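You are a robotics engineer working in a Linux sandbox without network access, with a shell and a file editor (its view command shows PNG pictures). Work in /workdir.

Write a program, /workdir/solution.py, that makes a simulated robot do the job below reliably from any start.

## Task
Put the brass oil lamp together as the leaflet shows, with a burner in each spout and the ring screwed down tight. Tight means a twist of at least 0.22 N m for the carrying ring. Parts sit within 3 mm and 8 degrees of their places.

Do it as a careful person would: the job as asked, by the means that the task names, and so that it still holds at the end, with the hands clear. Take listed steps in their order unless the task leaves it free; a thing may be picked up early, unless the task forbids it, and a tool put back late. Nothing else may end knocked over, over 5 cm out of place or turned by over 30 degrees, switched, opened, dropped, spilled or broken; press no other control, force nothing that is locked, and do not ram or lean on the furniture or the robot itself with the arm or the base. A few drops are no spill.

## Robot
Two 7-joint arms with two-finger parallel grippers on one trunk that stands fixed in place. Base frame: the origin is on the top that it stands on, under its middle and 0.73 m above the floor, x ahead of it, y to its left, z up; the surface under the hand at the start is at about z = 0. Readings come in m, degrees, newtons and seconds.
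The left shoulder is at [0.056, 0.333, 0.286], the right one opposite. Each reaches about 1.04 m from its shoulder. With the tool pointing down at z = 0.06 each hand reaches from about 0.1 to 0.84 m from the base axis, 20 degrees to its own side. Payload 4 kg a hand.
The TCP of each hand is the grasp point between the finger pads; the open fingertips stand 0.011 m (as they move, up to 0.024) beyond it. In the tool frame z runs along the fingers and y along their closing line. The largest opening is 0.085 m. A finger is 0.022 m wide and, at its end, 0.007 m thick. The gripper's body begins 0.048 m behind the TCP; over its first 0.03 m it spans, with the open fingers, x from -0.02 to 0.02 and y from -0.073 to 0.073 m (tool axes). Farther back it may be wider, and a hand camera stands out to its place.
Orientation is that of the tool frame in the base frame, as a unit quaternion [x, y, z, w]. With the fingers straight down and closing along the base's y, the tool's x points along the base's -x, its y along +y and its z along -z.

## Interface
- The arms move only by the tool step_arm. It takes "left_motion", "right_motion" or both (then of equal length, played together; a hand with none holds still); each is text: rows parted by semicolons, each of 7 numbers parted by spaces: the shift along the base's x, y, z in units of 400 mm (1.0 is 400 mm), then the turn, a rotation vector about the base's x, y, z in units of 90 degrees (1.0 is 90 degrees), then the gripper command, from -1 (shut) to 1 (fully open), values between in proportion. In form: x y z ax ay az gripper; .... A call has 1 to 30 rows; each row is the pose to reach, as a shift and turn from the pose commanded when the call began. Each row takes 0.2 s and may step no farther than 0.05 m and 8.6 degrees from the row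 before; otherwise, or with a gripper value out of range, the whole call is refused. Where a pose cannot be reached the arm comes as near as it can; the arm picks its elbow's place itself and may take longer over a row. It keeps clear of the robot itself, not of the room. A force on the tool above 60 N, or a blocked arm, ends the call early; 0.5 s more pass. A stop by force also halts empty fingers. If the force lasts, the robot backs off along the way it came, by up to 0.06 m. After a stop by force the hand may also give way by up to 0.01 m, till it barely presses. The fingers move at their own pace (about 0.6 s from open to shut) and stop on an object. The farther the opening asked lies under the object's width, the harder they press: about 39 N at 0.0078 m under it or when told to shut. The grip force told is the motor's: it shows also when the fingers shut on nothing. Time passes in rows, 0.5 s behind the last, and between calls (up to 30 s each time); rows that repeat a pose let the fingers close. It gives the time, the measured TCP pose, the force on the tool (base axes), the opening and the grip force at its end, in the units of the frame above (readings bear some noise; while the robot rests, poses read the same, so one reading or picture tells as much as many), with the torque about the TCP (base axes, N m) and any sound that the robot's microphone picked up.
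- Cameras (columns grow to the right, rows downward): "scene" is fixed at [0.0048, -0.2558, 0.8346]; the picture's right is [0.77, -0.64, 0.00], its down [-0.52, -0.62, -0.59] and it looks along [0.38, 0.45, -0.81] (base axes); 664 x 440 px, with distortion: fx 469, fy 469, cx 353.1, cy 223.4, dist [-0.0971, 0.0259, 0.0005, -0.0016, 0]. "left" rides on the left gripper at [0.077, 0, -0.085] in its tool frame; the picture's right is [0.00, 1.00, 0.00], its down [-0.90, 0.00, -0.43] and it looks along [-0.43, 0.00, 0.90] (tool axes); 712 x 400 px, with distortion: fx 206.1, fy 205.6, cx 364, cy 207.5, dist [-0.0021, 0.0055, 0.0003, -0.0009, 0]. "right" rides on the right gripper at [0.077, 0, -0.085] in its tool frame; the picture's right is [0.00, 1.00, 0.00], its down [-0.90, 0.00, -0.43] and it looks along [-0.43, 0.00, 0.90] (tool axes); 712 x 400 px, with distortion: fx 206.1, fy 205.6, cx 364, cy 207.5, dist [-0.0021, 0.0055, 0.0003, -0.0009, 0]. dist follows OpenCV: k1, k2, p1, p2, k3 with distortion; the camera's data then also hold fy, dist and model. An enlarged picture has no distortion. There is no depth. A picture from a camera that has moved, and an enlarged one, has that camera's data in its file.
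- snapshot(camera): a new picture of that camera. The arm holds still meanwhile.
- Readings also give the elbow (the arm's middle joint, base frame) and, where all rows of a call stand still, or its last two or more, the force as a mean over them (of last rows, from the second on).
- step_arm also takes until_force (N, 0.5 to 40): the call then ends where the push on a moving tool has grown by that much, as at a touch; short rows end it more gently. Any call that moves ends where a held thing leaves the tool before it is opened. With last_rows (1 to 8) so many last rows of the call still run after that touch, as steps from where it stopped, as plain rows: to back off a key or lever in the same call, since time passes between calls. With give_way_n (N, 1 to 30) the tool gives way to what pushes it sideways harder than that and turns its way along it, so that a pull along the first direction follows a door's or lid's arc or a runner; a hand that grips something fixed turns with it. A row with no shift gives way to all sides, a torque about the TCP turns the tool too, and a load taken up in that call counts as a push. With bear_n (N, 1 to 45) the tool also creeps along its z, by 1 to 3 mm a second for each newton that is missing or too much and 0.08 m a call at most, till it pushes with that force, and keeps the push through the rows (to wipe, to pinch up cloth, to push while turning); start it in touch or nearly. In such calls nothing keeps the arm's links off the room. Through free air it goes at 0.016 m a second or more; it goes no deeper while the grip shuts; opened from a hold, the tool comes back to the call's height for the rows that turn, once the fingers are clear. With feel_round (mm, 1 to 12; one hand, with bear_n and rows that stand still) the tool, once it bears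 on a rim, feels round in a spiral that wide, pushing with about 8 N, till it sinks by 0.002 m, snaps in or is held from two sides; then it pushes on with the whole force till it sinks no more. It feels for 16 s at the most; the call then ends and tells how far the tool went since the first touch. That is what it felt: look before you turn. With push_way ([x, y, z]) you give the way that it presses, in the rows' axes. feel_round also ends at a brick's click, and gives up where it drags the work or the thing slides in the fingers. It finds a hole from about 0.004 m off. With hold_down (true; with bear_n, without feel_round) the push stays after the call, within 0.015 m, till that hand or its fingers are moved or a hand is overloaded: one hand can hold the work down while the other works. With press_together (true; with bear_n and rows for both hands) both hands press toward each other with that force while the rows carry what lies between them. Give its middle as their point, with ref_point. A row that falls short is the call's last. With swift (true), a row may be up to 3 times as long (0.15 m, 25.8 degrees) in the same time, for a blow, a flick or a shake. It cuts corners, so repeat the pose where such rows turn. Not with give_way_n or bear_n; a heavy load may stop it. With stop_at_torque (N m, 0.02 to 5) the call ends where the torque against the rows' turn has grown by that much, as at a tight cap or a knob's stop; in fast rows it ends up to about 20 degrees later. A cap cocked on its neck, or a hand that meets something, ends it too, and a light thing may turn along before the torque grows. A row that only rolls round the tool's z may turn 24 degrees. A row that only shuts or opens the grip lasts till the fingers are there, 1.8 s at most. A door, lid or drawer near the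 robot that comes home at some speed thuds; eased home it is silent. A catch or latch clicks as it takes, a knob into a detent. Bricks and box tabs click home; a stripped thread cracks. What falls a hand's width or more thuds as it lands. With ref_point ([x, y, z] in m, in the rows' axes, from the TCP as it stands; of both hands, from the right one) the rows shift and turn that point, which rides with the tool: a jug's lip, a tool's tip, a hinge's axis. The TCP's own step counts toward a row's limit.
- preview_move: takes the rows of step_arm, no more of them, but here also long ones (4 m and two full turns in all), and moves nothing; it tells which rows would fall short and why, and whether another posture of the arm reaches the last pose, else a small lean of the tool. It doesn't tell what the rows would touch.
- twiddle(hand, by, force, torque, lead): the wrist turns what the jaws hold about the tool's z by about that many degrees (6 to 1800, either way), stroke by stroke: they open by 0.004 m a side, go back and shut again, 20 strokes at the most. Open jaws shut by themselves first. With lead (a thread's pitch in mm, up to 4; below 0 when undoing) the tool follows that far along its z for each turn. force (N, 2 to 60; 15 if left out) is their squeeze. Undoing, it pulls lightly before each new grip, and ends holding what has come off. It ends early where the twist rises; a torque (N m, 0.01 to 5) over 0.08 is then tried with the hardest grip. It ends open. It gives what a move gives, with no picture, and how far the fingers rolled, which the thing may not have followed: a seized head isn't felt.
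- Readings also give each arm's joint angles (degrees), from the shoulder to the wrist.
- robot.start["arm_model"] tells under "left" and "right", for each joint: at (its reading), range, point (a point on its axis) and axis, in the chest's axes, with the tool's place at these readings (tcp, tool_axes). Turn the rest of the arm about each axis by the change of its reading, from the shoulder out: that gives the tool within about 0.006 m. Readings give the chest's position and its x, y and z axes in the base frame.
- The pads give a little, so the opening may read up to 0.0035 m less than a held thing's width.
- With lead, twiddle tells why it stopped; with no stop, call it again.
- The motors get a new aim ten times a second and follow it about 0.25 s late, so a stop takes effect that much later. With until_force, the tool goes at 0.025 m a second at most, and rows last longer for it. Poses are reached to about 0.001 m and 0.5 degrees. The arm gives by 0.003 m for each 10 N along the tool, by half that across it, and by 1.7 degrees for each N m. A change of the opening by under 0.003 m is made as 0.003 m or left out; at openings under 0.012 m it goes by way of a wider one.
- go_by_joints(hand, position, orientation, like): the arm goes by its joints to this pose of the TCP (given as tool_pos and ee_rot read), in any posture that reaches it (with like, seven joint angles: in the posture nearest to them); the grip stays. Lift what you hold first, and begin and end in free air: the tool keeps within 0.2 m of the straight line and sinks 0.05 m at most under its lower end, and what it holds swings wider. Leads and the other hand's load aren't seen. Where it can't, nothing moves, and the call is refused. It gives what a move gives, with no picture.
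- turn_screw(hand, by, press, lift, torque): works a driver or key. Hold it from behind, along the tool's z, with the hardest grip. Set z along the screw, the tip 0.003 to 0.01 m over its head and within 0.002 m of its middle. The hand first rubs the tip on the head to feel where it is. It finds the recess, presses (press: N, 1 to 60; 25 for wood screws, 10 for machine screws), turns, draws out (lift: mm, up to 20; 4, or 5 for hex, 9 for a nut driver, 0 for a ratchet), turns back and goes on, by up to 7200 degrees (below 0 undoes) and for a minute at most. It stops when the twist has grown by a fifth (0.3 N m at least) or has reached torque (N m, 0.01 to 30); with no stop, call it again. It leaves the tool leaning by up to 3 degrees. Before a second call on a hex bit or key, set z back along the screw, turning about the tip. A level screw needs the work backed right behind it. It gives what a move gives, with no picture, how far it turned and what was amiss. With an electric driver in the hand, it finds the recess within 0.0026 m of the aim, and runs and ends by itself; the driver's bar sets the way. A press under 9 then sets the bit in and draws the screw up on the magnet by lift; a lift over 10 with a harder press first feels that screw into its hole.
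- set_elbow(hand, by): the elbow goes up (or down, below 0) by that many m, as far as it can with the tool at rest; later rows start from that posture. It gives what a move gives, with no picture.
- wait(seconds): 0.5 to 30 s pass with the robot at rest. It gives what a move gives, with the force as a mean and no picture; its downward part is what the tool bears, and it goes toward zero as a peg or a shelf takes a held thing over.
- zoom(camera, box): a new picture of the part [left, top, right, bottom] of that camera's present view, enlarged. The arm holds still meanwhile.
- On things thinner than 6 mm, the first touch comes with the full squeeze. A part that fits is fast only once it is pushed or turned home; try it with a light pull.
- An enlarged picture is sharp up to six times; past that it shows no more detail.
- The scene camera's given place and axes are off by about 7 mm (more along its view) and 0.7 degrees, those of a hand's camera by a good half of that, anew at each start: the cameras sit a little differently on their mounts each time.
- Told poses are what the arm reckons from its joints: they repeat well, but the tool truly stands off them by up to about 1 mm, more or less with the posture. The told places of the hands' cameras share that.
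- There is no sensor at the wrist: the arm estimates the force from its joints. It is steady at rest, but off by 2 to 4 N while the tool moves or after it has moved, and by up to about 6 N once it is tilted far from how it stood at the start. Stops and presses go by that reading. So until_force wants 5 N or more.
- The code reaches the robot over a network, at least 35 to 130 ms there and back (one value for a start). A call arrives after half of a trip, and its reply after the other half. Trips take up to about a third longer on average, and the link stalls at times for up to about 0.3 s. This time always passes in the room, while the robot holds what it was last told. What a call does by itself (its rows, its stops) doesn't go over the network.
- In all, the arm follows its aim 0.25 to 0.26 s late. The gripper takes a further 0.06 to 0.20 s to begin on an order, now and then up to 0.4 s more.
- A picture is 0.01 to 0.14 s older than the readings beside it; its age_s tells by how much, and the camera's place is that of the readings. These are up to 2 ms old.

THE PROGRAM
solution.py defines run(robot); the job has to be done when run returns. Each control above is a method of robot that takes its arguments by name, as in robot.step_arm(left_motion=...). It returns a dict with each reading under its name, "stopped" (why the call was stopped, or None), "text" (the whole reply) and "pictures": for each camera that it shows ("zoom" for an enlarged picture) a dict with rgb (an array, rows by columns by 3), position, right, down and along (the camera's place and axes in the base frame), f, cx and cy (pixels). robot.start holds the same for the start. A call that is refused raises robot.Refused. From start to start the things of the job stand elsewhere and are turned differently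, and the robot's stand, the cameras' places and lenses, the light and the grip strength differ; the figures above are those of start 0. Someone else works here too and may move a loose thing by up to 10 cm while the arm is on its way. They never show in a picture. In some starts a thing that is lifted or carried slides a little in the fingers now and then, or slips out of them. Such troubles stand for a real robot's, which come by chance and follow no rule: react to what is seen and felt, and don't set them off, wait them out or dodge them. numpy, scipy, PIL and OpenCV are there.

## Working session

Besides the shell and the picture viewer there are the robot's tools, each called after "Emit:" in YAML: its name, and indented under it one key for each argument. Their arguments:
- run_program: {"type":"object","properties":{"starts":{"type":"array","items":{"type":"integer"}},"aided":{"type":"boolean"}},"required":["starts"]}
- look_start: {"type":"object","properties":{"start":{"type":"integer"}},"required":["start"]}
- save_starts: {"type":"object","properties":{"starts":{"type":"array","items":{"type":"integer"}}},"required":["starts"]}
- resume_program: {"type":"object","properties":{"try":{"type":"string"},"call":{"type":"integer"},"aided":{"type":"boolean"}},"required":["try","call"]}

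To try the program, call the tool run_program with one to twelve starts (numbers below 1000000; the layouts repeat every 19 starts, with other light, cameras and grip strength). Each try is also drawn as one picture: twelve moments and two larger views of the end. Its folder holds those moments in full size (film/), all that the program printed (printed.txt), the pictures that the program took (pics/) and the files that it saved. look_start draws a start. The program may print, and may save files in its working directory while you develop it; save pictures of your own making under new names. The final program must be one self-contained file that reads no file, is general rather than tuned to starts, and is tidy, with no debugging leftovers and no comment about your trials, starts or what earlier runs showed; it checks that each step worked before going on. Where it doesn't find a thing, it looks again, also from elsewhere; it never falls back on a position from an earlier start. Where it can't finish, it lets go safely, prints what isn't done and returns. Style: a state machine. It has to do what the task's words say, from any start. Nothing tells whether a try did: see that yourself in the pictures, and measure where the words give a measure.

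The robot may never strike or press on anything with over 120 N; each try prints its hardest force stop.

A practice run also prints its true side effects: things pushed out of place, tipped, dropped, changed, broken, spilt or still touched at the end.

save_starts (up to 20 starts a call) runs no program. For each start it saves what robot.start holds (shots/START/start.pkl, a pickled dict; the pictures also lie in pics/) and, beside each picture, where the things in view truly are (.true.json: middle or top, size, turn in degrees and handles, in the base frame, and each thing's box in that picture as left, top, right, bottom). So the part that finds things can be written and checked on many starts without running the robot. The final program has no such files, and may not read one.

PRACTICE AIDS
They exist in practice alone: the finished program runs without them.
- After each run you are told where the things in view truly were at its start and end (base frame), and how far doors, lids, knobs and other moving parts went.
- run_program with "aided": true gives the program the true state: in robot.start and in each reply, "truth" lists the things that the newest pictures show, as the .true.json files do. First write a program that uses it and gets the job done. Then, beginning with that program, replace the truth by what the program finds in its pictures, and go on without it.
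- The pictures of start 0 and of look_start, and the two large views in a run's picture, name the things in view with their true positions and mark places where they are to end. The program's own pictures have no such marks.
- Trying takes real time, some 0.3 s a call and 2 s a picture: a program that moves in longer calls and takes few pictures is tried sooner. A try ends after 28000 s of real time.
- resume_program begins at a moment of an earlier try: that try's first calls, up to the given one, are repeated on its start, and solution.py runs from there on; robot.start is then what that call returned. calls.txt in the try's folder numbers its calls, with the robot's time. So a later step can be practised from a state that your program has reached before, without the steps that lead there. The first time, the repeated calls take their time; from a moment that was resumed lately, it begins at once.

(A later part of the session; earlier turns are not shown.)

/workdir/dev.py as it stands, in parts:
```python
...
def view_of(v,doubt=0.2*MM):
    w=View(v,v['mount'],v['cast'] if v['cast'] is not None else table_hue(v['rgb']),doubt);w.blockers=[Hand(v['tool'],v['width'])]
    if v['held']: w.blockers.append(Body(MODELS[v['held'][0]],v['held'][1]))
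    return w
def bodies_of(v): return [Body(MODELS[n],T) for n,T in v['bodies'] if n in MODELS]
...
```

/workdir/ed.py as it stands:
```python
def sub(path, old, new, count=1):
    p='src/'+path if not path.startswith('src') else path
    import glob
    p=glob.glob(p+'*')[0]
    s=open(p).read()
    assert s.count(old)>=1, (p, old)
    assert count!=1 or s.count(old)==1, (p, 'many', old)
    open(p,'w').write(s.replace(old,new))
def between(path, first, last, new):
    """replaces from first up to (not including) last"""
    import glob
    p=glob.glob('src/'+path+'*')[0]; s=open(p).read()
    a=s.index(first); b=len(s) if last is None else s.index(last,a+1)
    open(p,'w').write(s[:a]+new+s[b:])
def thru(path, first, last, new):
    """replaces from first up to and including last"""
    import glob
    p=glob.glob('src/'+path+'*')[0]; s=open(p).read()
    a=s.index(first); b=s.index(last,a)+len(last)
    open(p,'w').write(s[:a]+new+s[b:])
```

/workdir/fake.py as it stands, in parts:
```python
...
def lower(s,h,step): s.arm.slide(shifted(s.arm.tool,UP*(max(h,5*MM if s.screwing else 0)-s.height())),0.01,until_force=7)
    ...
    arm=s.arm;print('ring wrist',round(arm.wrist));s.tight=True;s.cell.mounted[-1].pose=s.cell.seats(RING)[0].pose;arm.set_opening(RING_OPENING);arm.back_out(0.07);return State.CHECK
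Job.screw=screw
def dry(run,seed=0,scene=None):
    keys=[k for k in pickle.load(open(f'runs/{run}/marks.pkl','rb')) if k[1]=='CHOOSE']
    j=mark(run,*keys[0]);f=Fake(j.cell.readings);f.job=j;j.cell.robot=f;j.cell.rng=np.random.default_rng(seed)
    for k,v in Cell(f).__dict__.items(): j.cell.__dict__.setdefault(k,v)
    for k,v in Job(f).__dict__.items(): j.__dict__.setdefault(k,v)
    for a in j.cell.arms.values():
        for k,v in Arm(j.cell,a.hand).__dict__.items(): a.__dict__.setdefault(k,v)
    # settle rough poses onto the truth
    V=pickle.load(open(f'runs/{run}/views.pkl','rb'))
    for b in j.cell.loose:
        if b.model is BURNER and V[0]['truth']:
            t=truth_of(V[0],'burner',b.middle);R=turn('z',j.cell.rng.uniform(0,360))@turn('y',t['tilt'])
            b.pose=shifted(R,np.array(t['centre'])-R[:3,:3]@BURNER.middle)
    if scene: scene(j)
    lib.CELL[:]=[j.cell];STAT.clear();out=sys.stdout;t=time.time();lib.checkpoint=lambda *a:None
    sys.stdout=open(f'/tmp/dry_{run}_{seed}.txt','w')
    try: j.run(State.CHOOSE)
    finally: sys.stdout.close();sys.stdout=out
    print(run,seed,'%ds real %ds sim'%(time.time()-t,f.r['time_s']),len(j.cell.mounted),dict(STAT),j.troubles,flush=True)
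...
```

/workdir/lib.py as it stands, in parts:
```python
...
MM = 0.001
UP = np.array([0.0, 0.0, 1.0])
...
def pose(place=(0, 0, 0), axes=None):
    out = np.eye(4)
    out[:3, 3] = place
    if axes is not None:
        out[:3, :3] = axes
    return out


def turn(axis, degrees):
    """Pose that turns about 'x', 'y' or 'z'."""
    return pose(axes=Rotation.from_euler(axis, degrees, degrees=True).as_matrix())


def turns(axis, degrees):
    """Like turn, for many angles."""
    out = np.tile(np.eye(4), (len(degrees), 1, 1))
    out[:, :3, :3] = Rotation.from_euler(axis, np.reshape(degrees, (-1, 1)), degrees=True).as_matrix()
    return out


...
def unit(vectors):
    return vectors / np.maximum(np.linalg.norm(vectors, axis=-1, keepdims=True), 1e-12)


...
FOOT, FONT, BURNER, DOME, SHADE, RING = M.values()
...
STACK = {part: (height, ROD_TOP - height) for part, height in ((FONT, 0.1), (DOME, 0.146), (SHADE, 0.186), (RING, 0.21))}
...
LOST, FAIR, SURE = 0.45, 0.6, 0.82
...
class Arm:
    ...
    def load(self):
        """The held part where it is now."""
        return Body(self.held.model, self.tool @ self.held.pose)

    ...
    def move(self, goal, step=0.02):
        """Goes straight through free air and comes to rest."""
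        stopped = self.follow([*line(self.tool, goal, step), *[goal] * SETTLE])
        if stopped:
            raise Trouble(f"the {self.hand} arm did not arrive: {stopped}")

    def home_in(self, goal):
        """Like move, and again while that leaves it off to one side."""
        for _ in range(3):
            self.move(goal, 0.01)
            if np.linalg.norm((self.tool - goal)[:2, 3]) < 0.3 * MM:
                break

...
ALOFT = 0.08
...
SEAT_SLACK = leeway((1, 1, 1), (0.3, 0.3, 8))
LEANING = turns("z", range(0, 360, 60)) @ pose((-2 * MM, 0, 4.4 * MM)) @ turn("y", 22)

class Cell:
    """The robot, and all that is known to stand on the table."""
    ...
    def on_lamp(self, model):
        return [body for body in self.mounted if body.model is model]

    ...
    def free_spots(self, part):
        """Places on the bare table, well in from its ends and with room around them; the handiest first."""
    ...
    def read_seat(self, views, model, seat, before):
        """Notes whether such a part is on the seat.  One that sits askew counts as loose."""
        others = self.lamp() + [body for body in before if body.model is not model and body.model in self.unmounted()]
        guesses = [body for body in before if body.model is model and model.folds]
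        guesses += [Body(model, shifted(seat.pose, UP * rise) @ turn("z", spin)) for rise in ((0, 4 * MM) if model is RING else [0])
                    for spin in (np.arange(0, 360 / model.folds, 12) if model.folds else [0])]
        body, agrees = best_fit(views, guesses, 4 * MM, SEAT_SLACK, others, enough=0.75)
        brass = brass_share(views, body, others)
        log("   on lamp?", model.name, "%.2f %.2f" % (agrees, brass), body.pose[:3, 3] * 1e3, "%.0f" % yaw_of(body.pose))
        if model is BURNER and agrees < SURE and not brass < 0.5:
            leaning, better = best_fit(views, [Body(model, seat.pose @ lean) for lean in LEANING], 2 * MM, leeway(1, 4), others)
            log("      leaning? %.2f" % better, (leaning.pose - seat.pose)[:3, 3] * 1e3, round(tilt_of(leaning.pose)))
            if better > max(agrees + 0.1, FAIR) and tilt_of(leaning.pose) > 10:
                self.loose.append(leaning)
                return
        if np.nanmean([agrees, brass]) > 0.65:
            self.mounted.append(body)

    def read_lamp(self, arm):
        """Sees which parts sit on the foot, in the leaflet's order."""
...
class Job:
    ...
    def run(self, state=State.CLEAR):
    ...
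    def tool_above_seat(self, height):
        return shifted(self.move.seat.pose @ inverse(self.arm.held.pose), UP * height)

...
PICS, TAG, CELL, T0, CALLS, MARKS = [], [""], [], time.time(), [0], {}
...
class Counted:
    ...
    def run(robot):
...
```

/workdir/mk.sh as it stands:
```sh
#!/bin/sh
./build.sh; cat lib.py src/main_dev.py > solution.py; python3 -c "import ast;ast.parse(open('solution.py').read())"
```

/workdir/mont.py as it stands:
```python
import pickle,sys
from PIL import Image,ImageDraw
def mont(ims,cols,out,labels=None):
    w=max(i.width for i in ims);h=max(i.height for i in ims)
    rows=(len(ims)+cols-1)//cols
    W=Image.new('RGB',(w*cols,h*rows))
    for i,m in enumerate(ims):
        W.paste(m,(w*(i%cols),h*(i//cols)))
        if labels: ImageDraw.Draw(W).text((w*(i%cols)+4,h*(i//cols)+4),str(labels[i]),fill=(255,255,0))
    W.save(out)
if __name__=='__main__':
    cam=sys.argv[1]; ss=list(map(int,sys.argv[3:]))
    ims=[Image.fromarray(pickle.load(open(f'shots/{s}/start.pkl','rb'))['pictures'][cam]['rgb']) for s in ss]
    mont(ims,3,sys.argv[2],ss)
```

```bash
cd /workdir && export PYTHONPATH=$PYTHONPATH:/workdir && cat > /tmp/rl.py <<'E'
from dev import *
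import lib,sys,time,io,contextlib
def reads(run,only=None):
    V=load(run)
    for k in range(len(V)):
        if V[k]['name'] not in('CHECK','RELEASE','SURVEY'): continue
    groups=[];cur=[]
    for v in V:
        if v['name'] in ('CHECK','RELEASE') : cur.append(v)
        elif cur: groups.append(cur);cur=[]
    if cur: groups.append(cur)
    for g in groups:
        if only and g[0]['name']!=only: continue
        P=[v for v in g if v['f']>230][:3]
        if len(P)<3: continue
        c=Cell.__new__(Cell);c.readings={'time_s':P[0]['time']};lib.CELL[:]=[c]
        B=bodies_of(P[-1]);c.furniture=[b for b in B if b.model.stuff!='brass'];c.foot=next(b for b in B if b.model is FOOT)
        c.mounted=[b for b in B if b.model in STACK and b.lowest>ALOFT];c.loose=[]
        vs=[view_of(v,0.4*MM) for v in P];c.close_views=lambda *a:vs
        n=len(c.mounted);t=time.time();f=io.StringIO()
        with contextlib.redirect_stdout(f): c.read_lamp(None)
        L=f.getvalue().splitlines()
        s=' | '.join(L[i-1].split()[5]+' '+' '.join(l.split()[4:5]+l.split()[-1:]) for i,l in enumerate(L) if 'leaning' in l)
        tl=[t['tilt'] for t in P[0]['truth'] if 'wick' in t['name'] and t['centre'][2]>0.1 and t['tilt']>3]
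        print(run[4:],int(P[0]['time']),n,'->',len(c.mounted),'loose',len(c.loose),'TRUE LEAN' if tl else '',s,'%.0fs'%(time.time()-t),flush=True)
for r in sys.argv[1:]:
    r,_,o=r.partition(':');reads(r,o or None)
E
(python /tmp/rl.py 040_start40 042_start58 040_start44 040_start39 > /tmp/o1 2>&1 &  python /tmp/rl.py 040_start38 040_start43 040_start46 040_start50 > /tmp/o2 2>&1; wait); cat /tmp/o1 /tmp/o2 | cut -c1-130
```

```text
start40 195 1 -> 1 loose 0   1s
start40 407 2 -> 2 loose 0  burner 0.47 22 1s
start40 552 3 -> 3 loose 0   1s
start40 632 4 -> 4 loose 0   1s
start40 717 5 -> 5 loose 0  burner 0.53 22 1s
start40 869 6 -> 6 loose 0   4s
start40 971 7 -> 7 loose 0  burner 0.58 22 | burner 0.60 22 | burner 0.51 24 | burner 0.47 23 6s
start40 1250 8 -> 7 loose 1 TRUE LEAN burner 0.70 22 2s
start58 194 1 -> 1 loose 0   1s
start58 284 2 -> 2 loose 0  burner 0.59 23 1s
start58 365 3 -> 3 loose 0  burner 0.50 23 | burner 0.55 23 1s
start58 458 4 -> 4 loose 0  burner 0.63 22 | burner 0.57 23 | burner 0.56 24 2s
start58 543 5 -> 5 loose 0  burner 0.56 22 1s
start58 625 6 -> 6 loose 0  burner 0.54 22 | burner 0.55 22 | burner 0.49 23 | burner 0.60 23 5s
start58 716 7 -> 7 loose 0  burner 0.57 23 5s
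start58 1009 8 -> 6 loose 1 TRUE LEAN burner 0.88 22 | burner 0.56 21 2s
start58 1475 8 -> 8 loose 0  burner 0.56 22 2s
start44 180 1 -> 1 loose 0   1s
start44 494 2 -> 2 loose 0  burner 0.56 22 1s
start44 575 3 -> 3 loose 0   1s
start44 648 4 -> 4 loose 0   1s
start44 734 5 -> 5 loose 0  burner 0.56 22 1s
start44 811 6 -> 6 loose 0   4s
start44 886 7 -> 7 loose 0  burner 0.54 22 | burner 0.57 22 5s
start44 1332 8 -> 7 loose 0  burner 0.53 23 2s
start44 1517 8 -> 8 loose 0   1s
start39 187 1 -> 1 loose 0   1s
start39 281 2 -> 2 loose 0   1s
start39 368 3 -> 3 loose 0   1s
start39 454 4 -> 4 loose 0  burner 0.57 22 | burner 0.54 22 2s
start39 824 5 -> 5 loose 0   1s
start39 981 6 -> 6 loose 0   4s
start39 1088 7 -> 7 loose 0   4s
start39 1384 8 -> 8 loose 0  burner 0.49 22 2s
start38 164 1 -> 1 loose 0   1s
start38 229 2 -> 2 loose 0   1s
start38 308 3 -> 3 loose 0   1s
start38 382 4 -> 4 loose 0   1s
start38 471 5 -> 5 loose 0  burner 0.51 23 | burner 0.52 22 2s
start38 549 6 -> 6 loose 0   4s
start38 638 7 -> 7 loose 0   4s
start38 956 8 -> 8 loose 0   1s
start43 253 1 -> 1 loose 0   1s
start43 338 2 -> 2 loose 0   1s
start43 418 3 -> 3 loose 0   1s
start43 512 4 -> 4 loose 0   1s
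start43 589 5 -> 5 loose 0   1s
start43 671 6 -> 6 loose 0   4s
start43 754 7 -> 7 loose 0   5s
start43 1199 8 -> 8 loose 0   1s
start46 179 1 -> 1 loose 0   1s
start46 278 2 -> 2 loose 0   1s
start46 370 3 -> 3 loose 0   1s
start46 438 4 -> 4 loose 0  burner 0.58 23 1s
start46 512 5 -> 5 loose 0   1s
start46 603 6 -> 6 loose 0  burner 0.57 22 | burner 0.52 22 | burner 0.58 22 5s
start46 703 7 -> 7 loose 0  burner 0.60 24 5s
start46 982 8 -> 8 loose 0  burner 0.59 23 2s
start50 173 1 -> 1 loose 0   1s
start50 256 2 -> 2 loose 0  burner 0.49 23 1s
start50 326 3 -> 3 loose 0  burner 0.55 22 1s
start50 409 4 -> 4 loose 0   1s
start50 485 5 -> 5 loose 0   1s
start50 569 6 -> 6 loose 0  burner 0.49 22 | burner 0.51 22 4s
start50 665 7 -> 7 loose 0   4s
start50 994 8 -> 8 loose 0  burner 0.64 22 | burner 0.61 23 2s
```

```bash
cd /workdir && export PYTHONPATH=$PYTHONPATH:/workdir && python - <<'E'
from ed import *
sub('m6','turns("z", range(0, 360, 60)) @ pose((-2','turns("z", range(0, 360, 45)) @ pose((-2')
sub('m6','max(agrees + 0.1, FAIR)','max(agrees + 0.05, FAIR)')
s=open('fake.py').read()
s=s.replace("Job.screw=screw\n","Job.screw=screw\ndef sot(s):\n    s.arm.home_in(s.tool_above_seat(s.move.seat.entry+3*MM));s.lower(0,MM);return True\nJob.set_on_thread=sot\n")
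s=s.replace("def dry(run,seed=0,scene=None):","def dry(run,seed=0,scene=None,at='CHOOSE'):").replace("if k[1]=='CHOOSE']","if k[1]==at]")
s=s.replace("    for b in j.cell.loose:\n        if b.model is BURNER and V[0]['truth']:","    for b in j.cell.loose:\n        if b.model is BURNER and V[0]['truth'] and at=='CHOOSE':")
open('fake.py','w').write(s)
E
./mk.sh; cat > /tmp/rep.py <<'E'
from fake import *
import fake
for run in sys.argv[1:]:
  for k in range(4):
    for kind in (0,1):
        def scene(j):
            b=j.cell.on_lamp(BURNER)[k];j.cell.mounted.remove(b);j.cell.loose.append(b);j.troubles=[]
            sh=j.cell.on_lamp(SHADE)[0];out=unit((b.pose-j.cell.foot.pose)[:3,3]*(1,1,0));under=abs(out@sh.pose[:3,0])>0.7
            az=np.degrees(np.arctan2(out[1],out[0]))
            if kind==0: b.pose=pose(b.pose[:3,3])@turn('z',az+25)@LEANING[0]
            else: b.pose=pose(j.cell.free_spots(b)[0]+UP*8*MM)@turn('z',az*3)@turn('y',90)
            print('under' if under else 'free ','az %4d'%az,('lean ','table')[kind],end=' ')
            for a in j.cell.arms.values(): a.setbacks=[]
        dry(run,k*2+kind,scene,'CHECK')
E
(timeout 560 python /tmp/rep.py 040_start40 040_start38 > /tmp/o1 2>&1 &  timeout 560 python /tmp/rep.py 040_start43 040_start39 > /tmp/o2 2>&1; wait); cat /tmp/o1 /tmp/o2 | cut -c1-230
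```

```text
under az  -60 lean  040_start40 0 5s real 1324s sim 8 {'jump': 1, 'carry rows': 42, 'top': 348} []
under az  -60 table 040_start40 1 3s real 1332s sim 8 {'carry rows': 92, 'top': 327} []
free  az   29 lean  040_start40 2 4s real 1317s sim 8 {'carry rows': 47, 'top': 344} []
free  az   29 table 040_start40 3 4s real 1334s sim 8 {'carry rows': 65, 'top': 331, 'jump': 1} []
under az  120 lean  040_start40 4 5s real 1339s sim 8 {'jump': 3, 'carry rows': 45, 'top': 352} []
under az  120 table 040_start40 5 4s real 1341s sim 8 {'carry rows': 64, 'top': 328} []
free  az -149 lean  040_start40 6 5s real 1319s sim 8 {'carry rows': 49, 'top': 344} []
free  az -149 table 040_start40 7 4s real 1335s sim 8 {'carry rows': 78, 'top': 367, 'jump': 2} []
under az  -58 lean  040_start38 0 5s real 1047s sim 8 {'carry rows': 41, 'top': 314} []
under az  -58 table 040_start38 1 4s real 1047s sim 8 {'carry rows': 53, 'top': 420, 'jump held': 1, 'jump': 1} []
free  az   30 lean  040_start38 2 4s real 1029s sim 8 {'carry rows': 49, 'top': 344, 'jump': 2} []
free  az   30 table 040_start38 3 3s real 1028s sim 8 {'carry rows': 50, 'top': 420, 'jump held': 1, 'jump': 1} []
under az  121 lean  040_start38 4 11s real 1071s sim 8 {'jump': 2, 'carry rows': 110, 'top': 337} []
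under az  121 table 040_start38 5 4s real 1033s sim 8 {'carry rows': 58, 'top': 332, 'jump': 2} []
free  az -148 lean  040_start38 6 5s real 1021s sim 8 {'carry rows': 51, 'top': 344} []
free  az -148 table 040_start38 7 4s real 1041s sim 8 {'carry rows': 51, 'top': 420, 'jump held': 1, 'jump': 1} []
free  az  -23 lean  040_start43 0 5s real 1266s sim 8 {'carry rows': 54, 'top': 344} []
free  az  -23 table 040_start43 1 4s real 1271s sim 8 {'carry rows': 55, 'top': 338, 'jump': 1} []
under az   66 lean  040_start43 2 4s real 1276s sim 8 {'carry rows': 45, 'top': 351} []
under az   66 table 040_start43 3 4s real 1300s sim 8 {'carry rows': 53, 'top': 420, 'jump held': 1, 'jump': 3} []
free  az  157 lean  040_start43 4 5s real 1278s sim 8 {'carry rows': 51, 'top': 345, 'jump': 1} []
free  az  157 table 040_start43 5 4s real 1273s sim 8 {'carry rows': 50, 'top': 420, 'jump held': 1, 'jump': 1} []
under az -113 lean  040_start43 6 8s real 1294s sim 8 {'jump': 1, 'carry rows': 44, 'top': 353} []
under az -113 table 040_start43 7 4s real 1286s sim 8 {'carry rows': 54, 'top': 420, 'jump held': 1, 'jump': 1} []
under az   36 lean  040_start39 0 4s real 1457s sim 8 {'carry rows': 43, 'top': 315} []
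under az   36 table 040_start39 1 4s real 1477s sim 8 {'carry rows': 68, 'top': 329, 'jump': 1} []
free  az  127 lean  040_start39 2 4s real 1452s sim 8 {'carry rows': 49, 'top': 343} []
free  az  127 table 040_start39 3 4s real 1470s sim 8 {'carry rows': 59, 'top': 330} []
under az -142 lean  040_start39 4 18s real 1461s sim 8 {'jump': 2, 'carry rows': 49, 'top': 319} []
under az -142 table 040_start39 5 4s real 1466s sim 8 {'carry rows': 76, 'top': 325} []
free  az  -52 lean  040_start39 6 4s real 1453s sim 8 {'carry rows': 46, 'top': 343} []
free  az  -52 table 040_start39 7 3s real 1452s sim 8 {'carry rows': 50, 'top': 420, 'jump held': 1, 'jump': 1} []
```

```bash
cd /workdir && ls && wc -l src/*.py && ./mk.sh && python -c "import ast;ast.parse(open('solution.py').read())" && cat resume.txt 2>/dev/null; cat src/main_dev.py
```

```text
build.sh
bundle.py
dev.py
ed.py
fake.py
ikfit.py
lg
lib.py
lib_old.py
mk.sh
mont.py
p1.py
p2.py
p3.py
p4.py
p5.py
p6.py
pics
rect.py
runs
shapefit.py
shots
solution.py
src
src_030
src_033
src_034
src_037
src_038
src_039
src_040
start0
t1.py
t10.py
t11.py
t12.py
t13.py
t14.py
t2.py
t3.py
t4.py
t5.py
t6.py
t7.py
t8.py
t9.py
tab.py
tplan.py
tr.py
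tsearch.py
vw.py
    23 src/e1.py
    27 src/e2.py
    14 src/e3.py
    35 src/e4.py
    18 src/e5.py
    29 src/e6.py
    36 src/e7.py
    25 src/e8.py
    31 src/e9.py
   101 src/exp_base.py
   289 src/m1_geometry.py
    66 src/m2_models.py
   405 src/m3_vision.py
   567 src/m4_arms.py
   220 src/m5_grips.py
   300 src/m6_cell.py
   527 src/m7_job.py
    64 src/m9_dev.py
     4 src/main_dev.py
    45 src/main_jolt.py
    21 src/x1.py
    20 src/x2.py
    35 src/x3.py
    28 src/x4.py
    15 src/x5.py
    37 src/x6.py
  2982 total

@developed
def run(job, state):
    job.run(state)
```

```bash
cd /workdir && cat src/m7_job.py
```

```text
# ---------------------------------------------------------------- the job

TOUCH = 7.0
MOST_SLIDE = 15 * MM
PRELOAD, SINK = 1.5 * MM, 0.7 * MM
STAR = [np.eye(4)] + [pose(carry(turn("z", 153 * k), (reach * MM, 0, 0))) for k, reach in enumerate(np.linspace(2.3, 5, 12))]
STROKES = [np.zeros(3), *through(STAR, line, 2.4 * MM)[:, :3, 3]]
MOST_TROUBLES = 14
EASY, HARD = 12, 28
RING_OPENING, RIM = 0.056, 7.6 * MM
PITCH = 1.25 * MM
FREE_TURN, MOST_TURN = 1380, 2900
TWIST = 0.34


class State(Enum):
    CLEAR, SURVEY, CHOOSE, PLAN, PICK, AIM, INSERT, RELEASE, TAKE_RING, SCREW, TIGHTEN, CHECK, RECOVER, SET_DOWN, GIVE_UP, DONE = range(16)


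class Job:
    """The state machine.  Each state is the method of its name, which gives the next state or raises Trouble."""

    def __init__(self, robot):
        self.cell = Cell(robot)
        self.arm = self.part = self.move = None
        self.views = []
        self.onto_lamp = self.lamp_touched = self.tight = False
        self.troubles, self.tries, self.detours = [], 0, 0
        self.ring_turned, self.twists = 0.0, [0.0] * 3

    def run(self, state=State.CLEAR):
        while state is not State.DONE:
            TAG[0] = state.name; log("==", state.name); checkpoint(self, state)
            try:
                state = getattr(self, state.name.lower())()
            except (Trouble, self.cell.robot.Refused) as trouble:
                log("TROUBLE", trouble)
                self.troubles.append(f"{state.name.lower()}: {trouble}")
                state = State.RECOVER if len(self.troubles) < MOST_TROUBLES else State.GIVE_UP
                if STOP: return

    @property
    def holding(self):
        return self.arm is not None and self.arm.held is not None

    @property
    def screwing(self):
        return self.onto_lamp and self.part.model is RING

    # ---- finding the next part and a way to move it

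    def clear(self):
        self.cell.park_both()
        return State.SURVEY

    def survey(self):
        if self.holding:
            self.cell.find_lamp(self.arm)
            return State.AIM
        self.cell.survey(self.lamp_touched)
        return State.CHOOSE

    def choose(self):
        """Takes the leaflet's next step; of the burners, the one that lies most awkwardly."""
        if not self.cell.unmounted():
            return State.CHECK if self.tight else State.TAKE_RING
        model = self.cell.unmounted()[0]
        parts = [body for body in self.cell.loose if body.model is model]
        if not parts:
            raise Trouble(f"no {model.name} is to be seen")
        self.part = max(parts, key=lambda body: tilt_of(body.pose) + 60 * len(self.troubles) * self.cell.rng.random())
        self.views = self.cell.inspect(self.part)
        return State.PLAN

    def plan_move(self, part, holds, seats, limit, caution=1.0):
        return plan_move(part, holds, seats, self.cell.obstacles(self.part), self.cell.arms, limit, caution, self.cell.rng)

    def ways(self):
        """Holds and seats to try in turn: the lamp; a free spot, upright; lying handily for the next grip; lying anyhow."""
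        cell, part = self.cell, self.part
        holds, tilt = HOLDS[part.model], tilt_of(part.pose)
        yield [SCREW_HOLD] if part.model is RING else holds, cell.seats(part.model, part)
        upright = cell.table_seats(part, 0)
        yield holds, upright
        lying = cell.table_seats(part, tilt if tilt < 135 else 90)
        onward = [seat.pose for seat in cell.seats(part.model, part)]
        if part.model is RING:
            onward = [end for seat in upright[:1] for end in seat.spun(np.array([0, 60, 120]))]
        backward = [plan for end in onward if (plan := self.plan_move(Body(part.model, end), holds, lying, EASY))]
        yield holds, [Seat(plan.seat.pose, folds=1) for plan in sorted(backward, key=lambda plan: plan.cost)[:2]]
        yield holds, lying

    def best_way(self, caution):
        """Takes the first way that is easy, or else the least hard.  Detours count for more the more there have been."""
        self.move, limit = None, HARD
        for k, (holds, seats) in enumerate(self.ways()):
            detour = 5 * (k + 2 * self.detours) if self.move else 0
            move = self.plan_move(self.part, holds, seats, limit - detour, caution) if limit > detour else None
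            if move:
                self.move, self.onto_lamp, limit = move, k == 0, move.cost
            if limit < EASY:
                break
        return self.move

    def plan(self):
        """For a part that lies hemmed in, the margins are narrowed."""
        if not any(self.best_way(caution) for caution in (1, 0.55, 0.3)):
            raise Trouble(f"no way to grip the {self.part.model.name}")
        log("plan", self.part.model.name, self.onto_lamp, self.move.hand, "%.1f" % self.move.cost, self.move.seat.pose[:3, 3] * 1e3, round(tilt_of(self.move.seat.pose)))
        return State.PICK

    # ---- moving it

    def pick(self):
        cell, part, width = self.cell, self.part, self.move.width
        arm = self.arm = cell.use(self.move.hand)
        arm.set_opening(width + 2 * self.move.play)

        def behind(distance):
            return part.pose @ self.move.grip @ pose((0, 0, -distance))

        try:
            arm.travel(behind(STAND_OFF), [behind(0), shifted(behind(0), UP * LIFT[part.model])])
        except NoRoute:
            log("   no route")
            arm.setbacks.append(behind(0))
            return State.PLAN
        for nearer in (0.03, 0.012):
            self.views.append(arm.look(part.middle, part.model.radius + 0.008))
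            cell.follow_part(part, self.views)
            if misfit(part, Body(part.model, self.move.origin)) > 3 * MM:
                return State.PLAN
            arm.move(behind(nearer))
        self.reach_round(behind(0))
        log("   at grip", fmt(inverse(behind(0)) @ arm.tool), arm.reading("contact_force"))
        arm.set_opening(0)
        log("   shut", arm.width, arm.reading("gripper_force"), arm.reading("contact_force"), fmt(inverse(behind(0)) @ arm.tool))
        if not -5 * MM < arm.width - width < 4 * MM:
            raise Trouble(f"the fingers did not get round the {part.model.name}")
        cell.loose.remove(part)
        arm.held, arm.held_width, self.tries = Body(part.model, inverse(self.move.grip)), arm.width, 0
        start = arm.tool
        arm.follow([shifted(start, UP * LIFT[part.model] * share) for share in (0.06, 0.15, 0.3, 0.5, 0.75, 0.9, 1, 1, 1)])
        if not self.holds_well():
            self.lay_down()
            raise Trouble(f"the {part.model.name} did not sit well in the fingers")
        return State.AIM

    def reach_round(self, grip):
        """Slides the open fingers round the part; a little higher where they graze something."""
        arm = self.arm
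        for raised in (0, 2 * MM, 4 * MM):
            goal = shifted(grip, UP * raised)
            if not arm.follow([*line(arm.tool, goal, 2.5 * MM), goal], until_force=TOUCH):
                return
            nearly = apart(arm.tool, goal)[0] < 2.5 * MM
            arm.move(shifted(arm.tool, UP * 1.5 * MM))
            if nearly:
                return
        raise Trouble(f"the fingers met something on their way to the {self.part.model.name}")

    def see_load(self):
        """Measures how the part sits between the fingers; tells whether it could be made out."""
        arm, load = self.arm, self.arm.load
        view = arm.look(load.middle, load.model.radius + 0.008, 0.01 * MM)
        view.blockers.pop()
        pinch = pose(carry(load.pose, self.move.pinch), arm.tool[:3, :3])
        seen, agrees = fit_load(view, load, pinch, self.cell.rng)
        log("   in hand", load.model.name, "%.2f" % agrees, fmt(inverse(pinch) @ seen.pose @ inverse(load.pose) @ pinch), arm.width)
        if agrees > LOST:
            arm.held.pose = inverse(arm.tool) @ seen.pose
        return agrees > LOST

    def holds_well(self):
        """Whether the part shows between the fingers, not far from where they took it."""
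        pinch, planned = self.move.pinch, inverse(self.move.grip)
        return self.see_load() and np.linalg.norm(carry(self.arm.held.pose, pinch) - carry(planned, pinch)) < MOST_SLIDE

    def tool_above_seat(self, height):
        return shifted(self.move.seat.pose @ inverse(self.arm.held.pose), UP * height)

    def height(self):
        """How high the held part is above its seat."""
        return self.arm.load.pose[2, 3] - self.move.seat.pose[2, 3]

    def sighting_poses(self, hover, feature):
        """Poses beside the hover pose from which the camera sees the feature past the load, in the order to visit."""
        arm, spot = self.arm, feature.mean(0)
        offsets = np.array([(x, y, z) for x in np.linspace(-0.1, 0.1, 9) for y in np.linspace(-0.1, 0.1, 9) for z in (0, 0.03)])
        stands = np.array([shifted(hover, offset) for offset in offsets])
        ways = unit((stands @ LENS)[:, :3, 3] - spot)
        costs = (10 * np.array([1 - arm.share_seen(stand, feature) for stand in stands]) + 20 * np.linalg.norm(offsets, axis=1)
                 + np.minimum(strain_along(arm.hand, stands[:, None]).min(1), 30) - 2 * np.linalg.norm(ways[:, :2], axis=1))
        balls, obstacles, chosen = arm.balls(), arm.obstacles(), [hover]
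        least = min(clearance(hover[None], balls, obstacles)[0] - 2 * MM, 0.012)
        for _ in range(2):
            costs += 6 * ramp(ways @ unit((chosen[0] @ LENS)[:3, 3] - spot), 0.75, 1)
            chosen.insert(0, next(stand for stand in stands[np.argsort(costs)] if all(
                clearance(line(other, stand, 0.01), balls, obstacles).min() > least for other in chosen)))
        return chosen

    def open_seats(self):
        """Seats to try in turn for the held part: those on the lamp; or the planned spot if it is still free, then others."""
        cell, model, spot = self.cell, self.part.model, self.move.seat
        if not self.onto_lamp:
            if min(body.distance(carry(spot.pose, model.sparse)).min() for body in cell.things()) > 0.01:
                yield [spot]
            yield cell.table_seats(self.part, tilt_of(spot.pose))
        elif model is cell.unmounted()[0]:
            yield cell.seats(model)

    def hover_pose(self):
        return self.tool_above_seat(self.move.seat.entry + self.move.seat.hover)

    def carry_to(self, seats):
        """Carries the part above the best seat that it can get to; tells whether it did."""
        arm = self.cell.use(self.arm.hand)
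        for seat, cost in ranked_seats(arm, seats, self.cell.obstacles(), -130 if self.screwing else None):
            log("   seat cost %.1f" % cost, seat.pose[:3, 3] * 1e3)
            if cost < HARD + 5:
                self.move.seat = seat
                with suppress(NoRoute):
                    arm.travel(self.hover_pose(), [self.tool_above_seat(0)])
                    return True
        return False

    def aim(self):
        """Carries the part above its seat, and measures the lamp and the part from there."""
        self.tries += 1
        if self.tries > 5 or not any(self.carry_to(seats) for seats in self.open_seats()):
            return State.SET_DOWN
        cell, arm, seat = self.cell, self.arm, self.move.seat
        hover = self.hover_pose()
        if self.onto_lamp:
            target, views = cell.mounted[0] if self.part.model is BURNER else cell.foot, []
            mouth = seat.pose[:3, 3] + UP * seat.entry
            feature = carry(target.pose, target.model.sparse)
            feature = feature[np.linalg.norm(feature - mouth, axis=1) < 0.018]
            for stand in self.sighting_poses(hover, mouth + (feature - mouth) * 1.5 + UP * 2 * MM):
                arm.move(stand)
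                views.append(arm.look(mouth - UP * 0.02, 0.06))
            seat.pose = cell.follow_lamp(target, views, mouth) @ seat.pose
        if not self.holds_well():
            return State.SET_DOWN
        length, angle = apart(hover, self.hover_pose())
        return State.INSERT if length < 8 * MM and angle < 6 else State.AIM

    def lower(self, height, step):
        """Goes straight down until the part is that high above its seat or touches."""
        if self.height() > height + MM:
            self.arm.slide(shifted(self.arm.tool, UP * (height - self.height())), step, until_force=TOUCH)
            log("   lower", "%.1f -> %.1f" % (height * 1e3, self.height() * 1e3), (self.arm.load.pose - self.move.seat.pose)[:2, 3] * 1e3, self.arm.reading("contact_force"), self.arm.reading("ft_torque"))

    def wiggle(self):
        """Presses a caught part down lightly and strokes it to and fro, ever wider; gives the stroke at which it sank."""
        arm, start = self.arm, self.arm.load.pose
        aim, spun = UP * PRELOAD, 0
        for stroke, spot in enumerate(STROKES):
            spin = 3 * (-1) ** stroke * bool(stroke)
            arm.nudge(spot - aim, spin - spun)
            aim, spun, moved = spot, spin, (arm.load.pose - start)[:3, 3]
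            if moved[2] < -SINK:
                log("      wiggle", stroke, moved * 1e3, arm.reading("contact_force"))
                arm.nudge((moved - aim) * (0.7, 0.7, 0), -spun)
                return stroke
        log("      wiggle failed")
        arm.nudge(UP * PRELOAD - aim, -spun)
        return None

    def note_slide(self, slid):
        """A touch has shown that the part hangs that much lower in the fingers than was thought."""
        self.arm.held.pose = inverse(self.arm.tool) @ shifted(self.arm.load.pose, -UP * slid)

    def feed(self, height, step, enough):
        """Lowers the part towards the height, freeing it where it catches; tells whether it got low enough.

        A part that catches above its guide's entry has slid down in the fingers by that much.
        """
        arm, entry = self.arm, self.move.seat.entry
        for _ in range(4):
            self.lower(height, step)
            before = arm.load.pose
            if self.height() > enough and self.see_load() and self.height() > entry - 4 * MM:
                if np.linalg.norm((arm.load.pose - before)[:2, 3]) > 2 * MM or tilt_of(arm.load.pose) > 3:
                    break
            if self.height() < enough:
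                return True
            slid, stroke = self.height() - entry, self.wiggle()
            if slid > MM and stroke != 0:
                self.note_slide(slid)
            if stroke is None:
                break
        return False

    def slide_down_rod(self):
        """Over the rod's tip, over its shoulder and nearly home, where the part is brought into line."""
        seat = self.move.seat
        shoulder = seat.entry - THREAD_LENGTH
        stages = (shoulder + 3 * MM, 2 * MM), (shoulder - 7 * MM, 1.5 * MM), (10 * MM, 4 * MM)
        if not all(self.feed(height, step, height + 3 * MM) for height, step in stages):
            return False
        if self.see_load() and seat.folds:
            self.arm.nudge(np.zeros(3), (yaw_of(seat.pose) - yaw_of(self.arm.load.pose) + 45) % 90 - 45)
        return True

    def set_on_thread(self):
        """Feels for the rod's tip with the ring's rim; tells whether the ring then went down over it as far as it should."""
        arm, entry = self.arm, self.move.seat.entry
        arm.move(self.tool_above_seat(entry + 5 * MM) @ pose((0, RIM, 0)))
        self.lower(entry - 9 * MM, 0.8 * MM)
        if self.height() < entry - 7.5 * MM:
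            return False
        log("   gauge %.1f" % ((self.height() - entry) * 1e3))
        self.note_slide(self.height() - entry)
        arm.move(shifted(arm.tool, UP * 3 * MM))
        arm.home_in(self.tool_above_seat(entry + 3 * MM))
        for _ in range(3):
            self.lower(entry - 12 * MM, 0.8 * MM)
            if self.height() < entry - 3.5 * MM or self.wiggle() is None:
                break
        return entry - 10 * MM < self.height() < entry - 3.5 * MM

    def insert(self):
        """Lowers the part until it rests on its seat.  If it sticks, or meets nothing, it is aimed anew."""
        arm, entry = self.arm, self.move.seat.entry
        self.lamp_touched |= self.onto_lamp
        if self.screwing:
            rests = self.set_on_thread()
        else:
            arm.home_in(self.tool_above_seat(entry + 4 * MM))
            if not self.onto_lamp:
                rests = self.feed(-9 * MM, 1.2 * MM, 12 * MM) and self.height() > -7 * MM
            elif self.part.model is BURNER:
                rests = self.feed(-6 * MM, 0.8 * MM, entry + (self.tries - 4.5) * MM) and self.height() > -4 * MM
            else:
                rests = self.slide_down_rod() and self.feed(-6 * MM, 0.8 * MM, 13 * MM)
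        if rests:
            return self.start_thread() if self.screwing else State.RELEASE
        arm.slide(shifted(arm.tool, UP * (entry + self.move.seat.hover - self.height())), 5 * MM)
        return State.AIM

    def let_go(self):
        arm = self.arm
        self.part.pose, arm.held = arm.load.pose, None
        arm.set_opening(arm.width + 2 * RELEASE)
        arm.back_out(0.06)

    def release(self):
        cell, arm, part = self.cell, self.arm, self.part
        self.let_go()
        part.pose = self.move.seat.pose
        self.detours = 0 if self.onto_lamp else self.detours + 1
        self.move, arm.setbacks = None, []
        if not self.onto_lamp:
            cell.loose.append(part)
            return State.CHOOSE
        cell.mounted.append(part)
        count = len(cell.mounted)
        cell.read_lamp(arm)
        if len(cell.mounted) < count:
            raise Trouble(f"the {part.model.name}, or another part, does not sit right")
        return State.CHOOSE

    # ---- the ring

    def start_thread(self):
        """The ring rests on the rod's thread.  From now on it counts as part of the lamp."""
        felt, seat = self.arm.load.pose, self.move.seat.pose
        place = (*(felt + seat)[:2, 3] / 2, min(felt[2, 3], seat[2, 3] + 6 * MM))
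        self.part.pose, self.arm.held = pose(place) @ turn("z", yaw_of(felt)), None
        self.cell.mounted.append(self.part)
        self.move, self.ring_turned = None, 0.0
        return State.SCREW

    def ring_grips(self):
        (ring,) = self.cell.on_lamp(RING)
        return ring.pose @ SCREW_HOLD.grips(np.zeros(2), np.arange(2), np.full(2, 13 * MM), np.zeros(2))

    def take_ring(self):
        """Grips the ring again where it sits on the rod."""
        (ring,) = self.cell.on_lamp(RING)
        arm = self.arm = self.cell.use_for(ring)
        arm.set_opening(RING_OPENING)
        flip = strain_along(arm.hand, self.ring_grips()[:, None]).min(1).argmin()
        arm.travel(shifted(self.ring_grips()[flip], UP * 0.05))
        self.cell.follow_lamp(ring, [arm.look(ring.middle, 0.05)], ring.middle, SEAT_SLACK)
        if arm.slide(self.ring_grips()[flip], 3 * MM, until_force=TOUCH):
            raise Trouble("the fingers did not get round the ring")
        self.grip_ring()
        self.ring_turned = min(self.ring_turned, FREE_TURN)
        return State.TIGHTEN

    def grip_ring(self):
        self.arm.set_opening(0)
        log("   regrip", self.arm.reading("contact_force"))
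        if abs(self.arm.width - SCREW_HOLD.width * MM) > 3 * MM:
            raise Trouble("the fingers did not get round the ring")

    def regrip_ring(self):
        """Takes the ring anew, squarely; half a turn farther back if the wrist allows."""
        arm = self.arm
        arm.set_opening(RING_OPENING)
        if arm.wrist > 20:
            arm.follow([arm.tool @ turn("z", -angle) for angle in np.linspace(20, 180, 9)])
        grip = min(self.ring_grips(), key=lambda grip: apart(grip, arm.tool)[1])
        arm.slide(grip)
        arm.move(grip)
        log("   before", self.arm.reading("contact_force"))
        self.grip_ring()

    def turn_ring(self, by, step, **guards):
        """Turns the ring clockwise about its axis."""
        arm, start, (ring,) = self.arm, self.arm.tool, self.cell.on_lamp(RING)
        axis = pose(ring.pose[:3, 3])
        angles = np.linspace(0, by, int(by / step) + 2)[1:]
        stopped = arm.follow([*axis @ turns("z", -angles) @ inverse(axis) @ start], **guards)
        turned = (yaw_of(start) - yaw_of(arm.tool) + 30) % 360 - 30
        self.ring_turned += turned
        sunk = min(PITCH * turned / 360, self.cell.height_over_seat(ring))
        ring.pose = shifted(ring.pose, -UP * sunk) @ turn("z", -turned)
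        log("   turned %.0f  total %.0f z %.1f wrist %.0f" % (turned, self.ring_turned, arm.tool[2, 3] * 1e3, arm.wrist), arm.reading("contact_force"), arm.reading("ft_torque"), arm.width)
        return stopped

    @property
    def nearly_home(self):
        return -20 < self.ring_turned - FREE_TURN < 200

    def screw(self):
        """One quick stroke; the first is short, and the last ends before the ring is home.

        Pressing on the ring keeps the foot from turning along.
        """
        arm, free = self.arm, FREE_TURN - self.ring_turned
        if self.ring_turned > MOST_TURN:
            raise Trouble("the ring does not draw down")
        if self.ring_turned or arm.wrist > 60:
            self.regrip_ring()
        if self.nearly_home:
            return State.TIGHTEN
        most = 70 if not self.ring_turned else free if 0 < free < 200 else 200
        if self.turn_ring(min(max(130 - arm.wrist, 30), most), 7, bear_n=12, stop_at_torque=0.3):
            return State.TIGHTEN
        self.twists.append(arm.reading("ft_torque")[2])
        return State.SCREW

    def tighten(self):
        """Goes on in small steps and reads the twist at rest after each.  A ring that comes home at speed shakes the burners out."""
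        arm, twists = self.arm, []
        arm.follow([arm.tool] * 8, bear_n=19)
        while arm.wrist < 160:
            if self.turn_ring(3, 2) not in (None, FELL_SHORT):
                raise Trouble("the ring cannot be turned any farther")
            twists.append(arm.reading("ft_torque")[2])
            rise = np.subtract(twists[-2:], np.median((self.twists + twists[:-5])[-25:]))
            log("      rise", rise)
            if len(twists) > 1 and min(rise) > TWIST:
                arm.set_opening(RING_OPENING)
                arm.back_out(0.07)
                self.tight = True
                return State.CHECK
            if len(twists) > 8 and max(rise) < 0.15 and not self.nearly_home:
                break
        self.twists += twists[:-5]
        return State.SCREW

    def check(self):
        cell = self.cell
        cell.read_lamp(cell.active)
        if self.faults():
            raise Trouble("; ".join(self.faults()))
        cell.park_both()
        return State.DONE

    def faults(self):
        """What is not done, as far as is known."""
        cell = self.cell
        faults = [f"a {model.name} is not on the lamp" for model in cell.unmounted()]
        faults += ["the shade holder is not in line with the spouts" for shade in cell.on_lamp(SHADE) if not cell.in_line(shade, 7)]
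        faults += ["the ring is not screwed down tight" for ring in cell.on_lamp(RING)
                   if not self.tight or cell.height_over_seat(ring) > 2.5 * MM]
        return faults

    # ---- when something went wrong

    def draw_back(self):
        """Takes the hand at work away from the table."""
        arm = self.cell.active
        if arm.held is None and arm.tool[2, 3] < 0.3:
            if arm.opening == 0:
                arm.set_opening(arm.width + 2 * RELEASE)
            arm.back_out(0.05)
        arm.rise(HIGH - 0.03)

    def lay_down(self):
        """Lowers the held part where it is, and lets go."""
        self.arm.slide(shifted(self.arm.tool, -UP * (self.arm.load.lowest + 0.03)), 2 * MM, until_force=TOUCH)
        self.let_go()

    def put_down(self):
        """Lays the held part on a free spot of the table."""
        self.onto_lamp = False
        seats = [seat for tilt in (tilt_of(self.part.pose), 0) for seat in self.cell.table_seats(self.part, tilt)]
        self.carry_to([replace(seat, hover=0.04) for seat in seats])
        self.lay_down()

    def recover(self):
        if self.cell.active is None:
            return State.CLEAR
        if self.move and not self.holding:
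            self.cell.arms[self.move.hand].setbacks += [end @ self.move.grip for end in (self.move.origin, self.move.seat.pose)]
            self.move = None
        self.draw_back()
        return State.SURVEY

    def set_down(self):
        self.put_down()
        raise Trouble(f"the {self.part.model.name} had to be put down")

    def give_up(self):
        steps = [self.draw_back] * bool(self.cell.active) + [self.put_down] * self.holding + [self.cell.park_both]
        for step in steps:
            with suppress(Trouble, self.cell.robot.Refused):
                step()
        print("Not done: " + "; ".join(self.faults() or ["the last check"]) + f". Last trouble, in {self.troubles[-1]}.")
        return State.DONE
```

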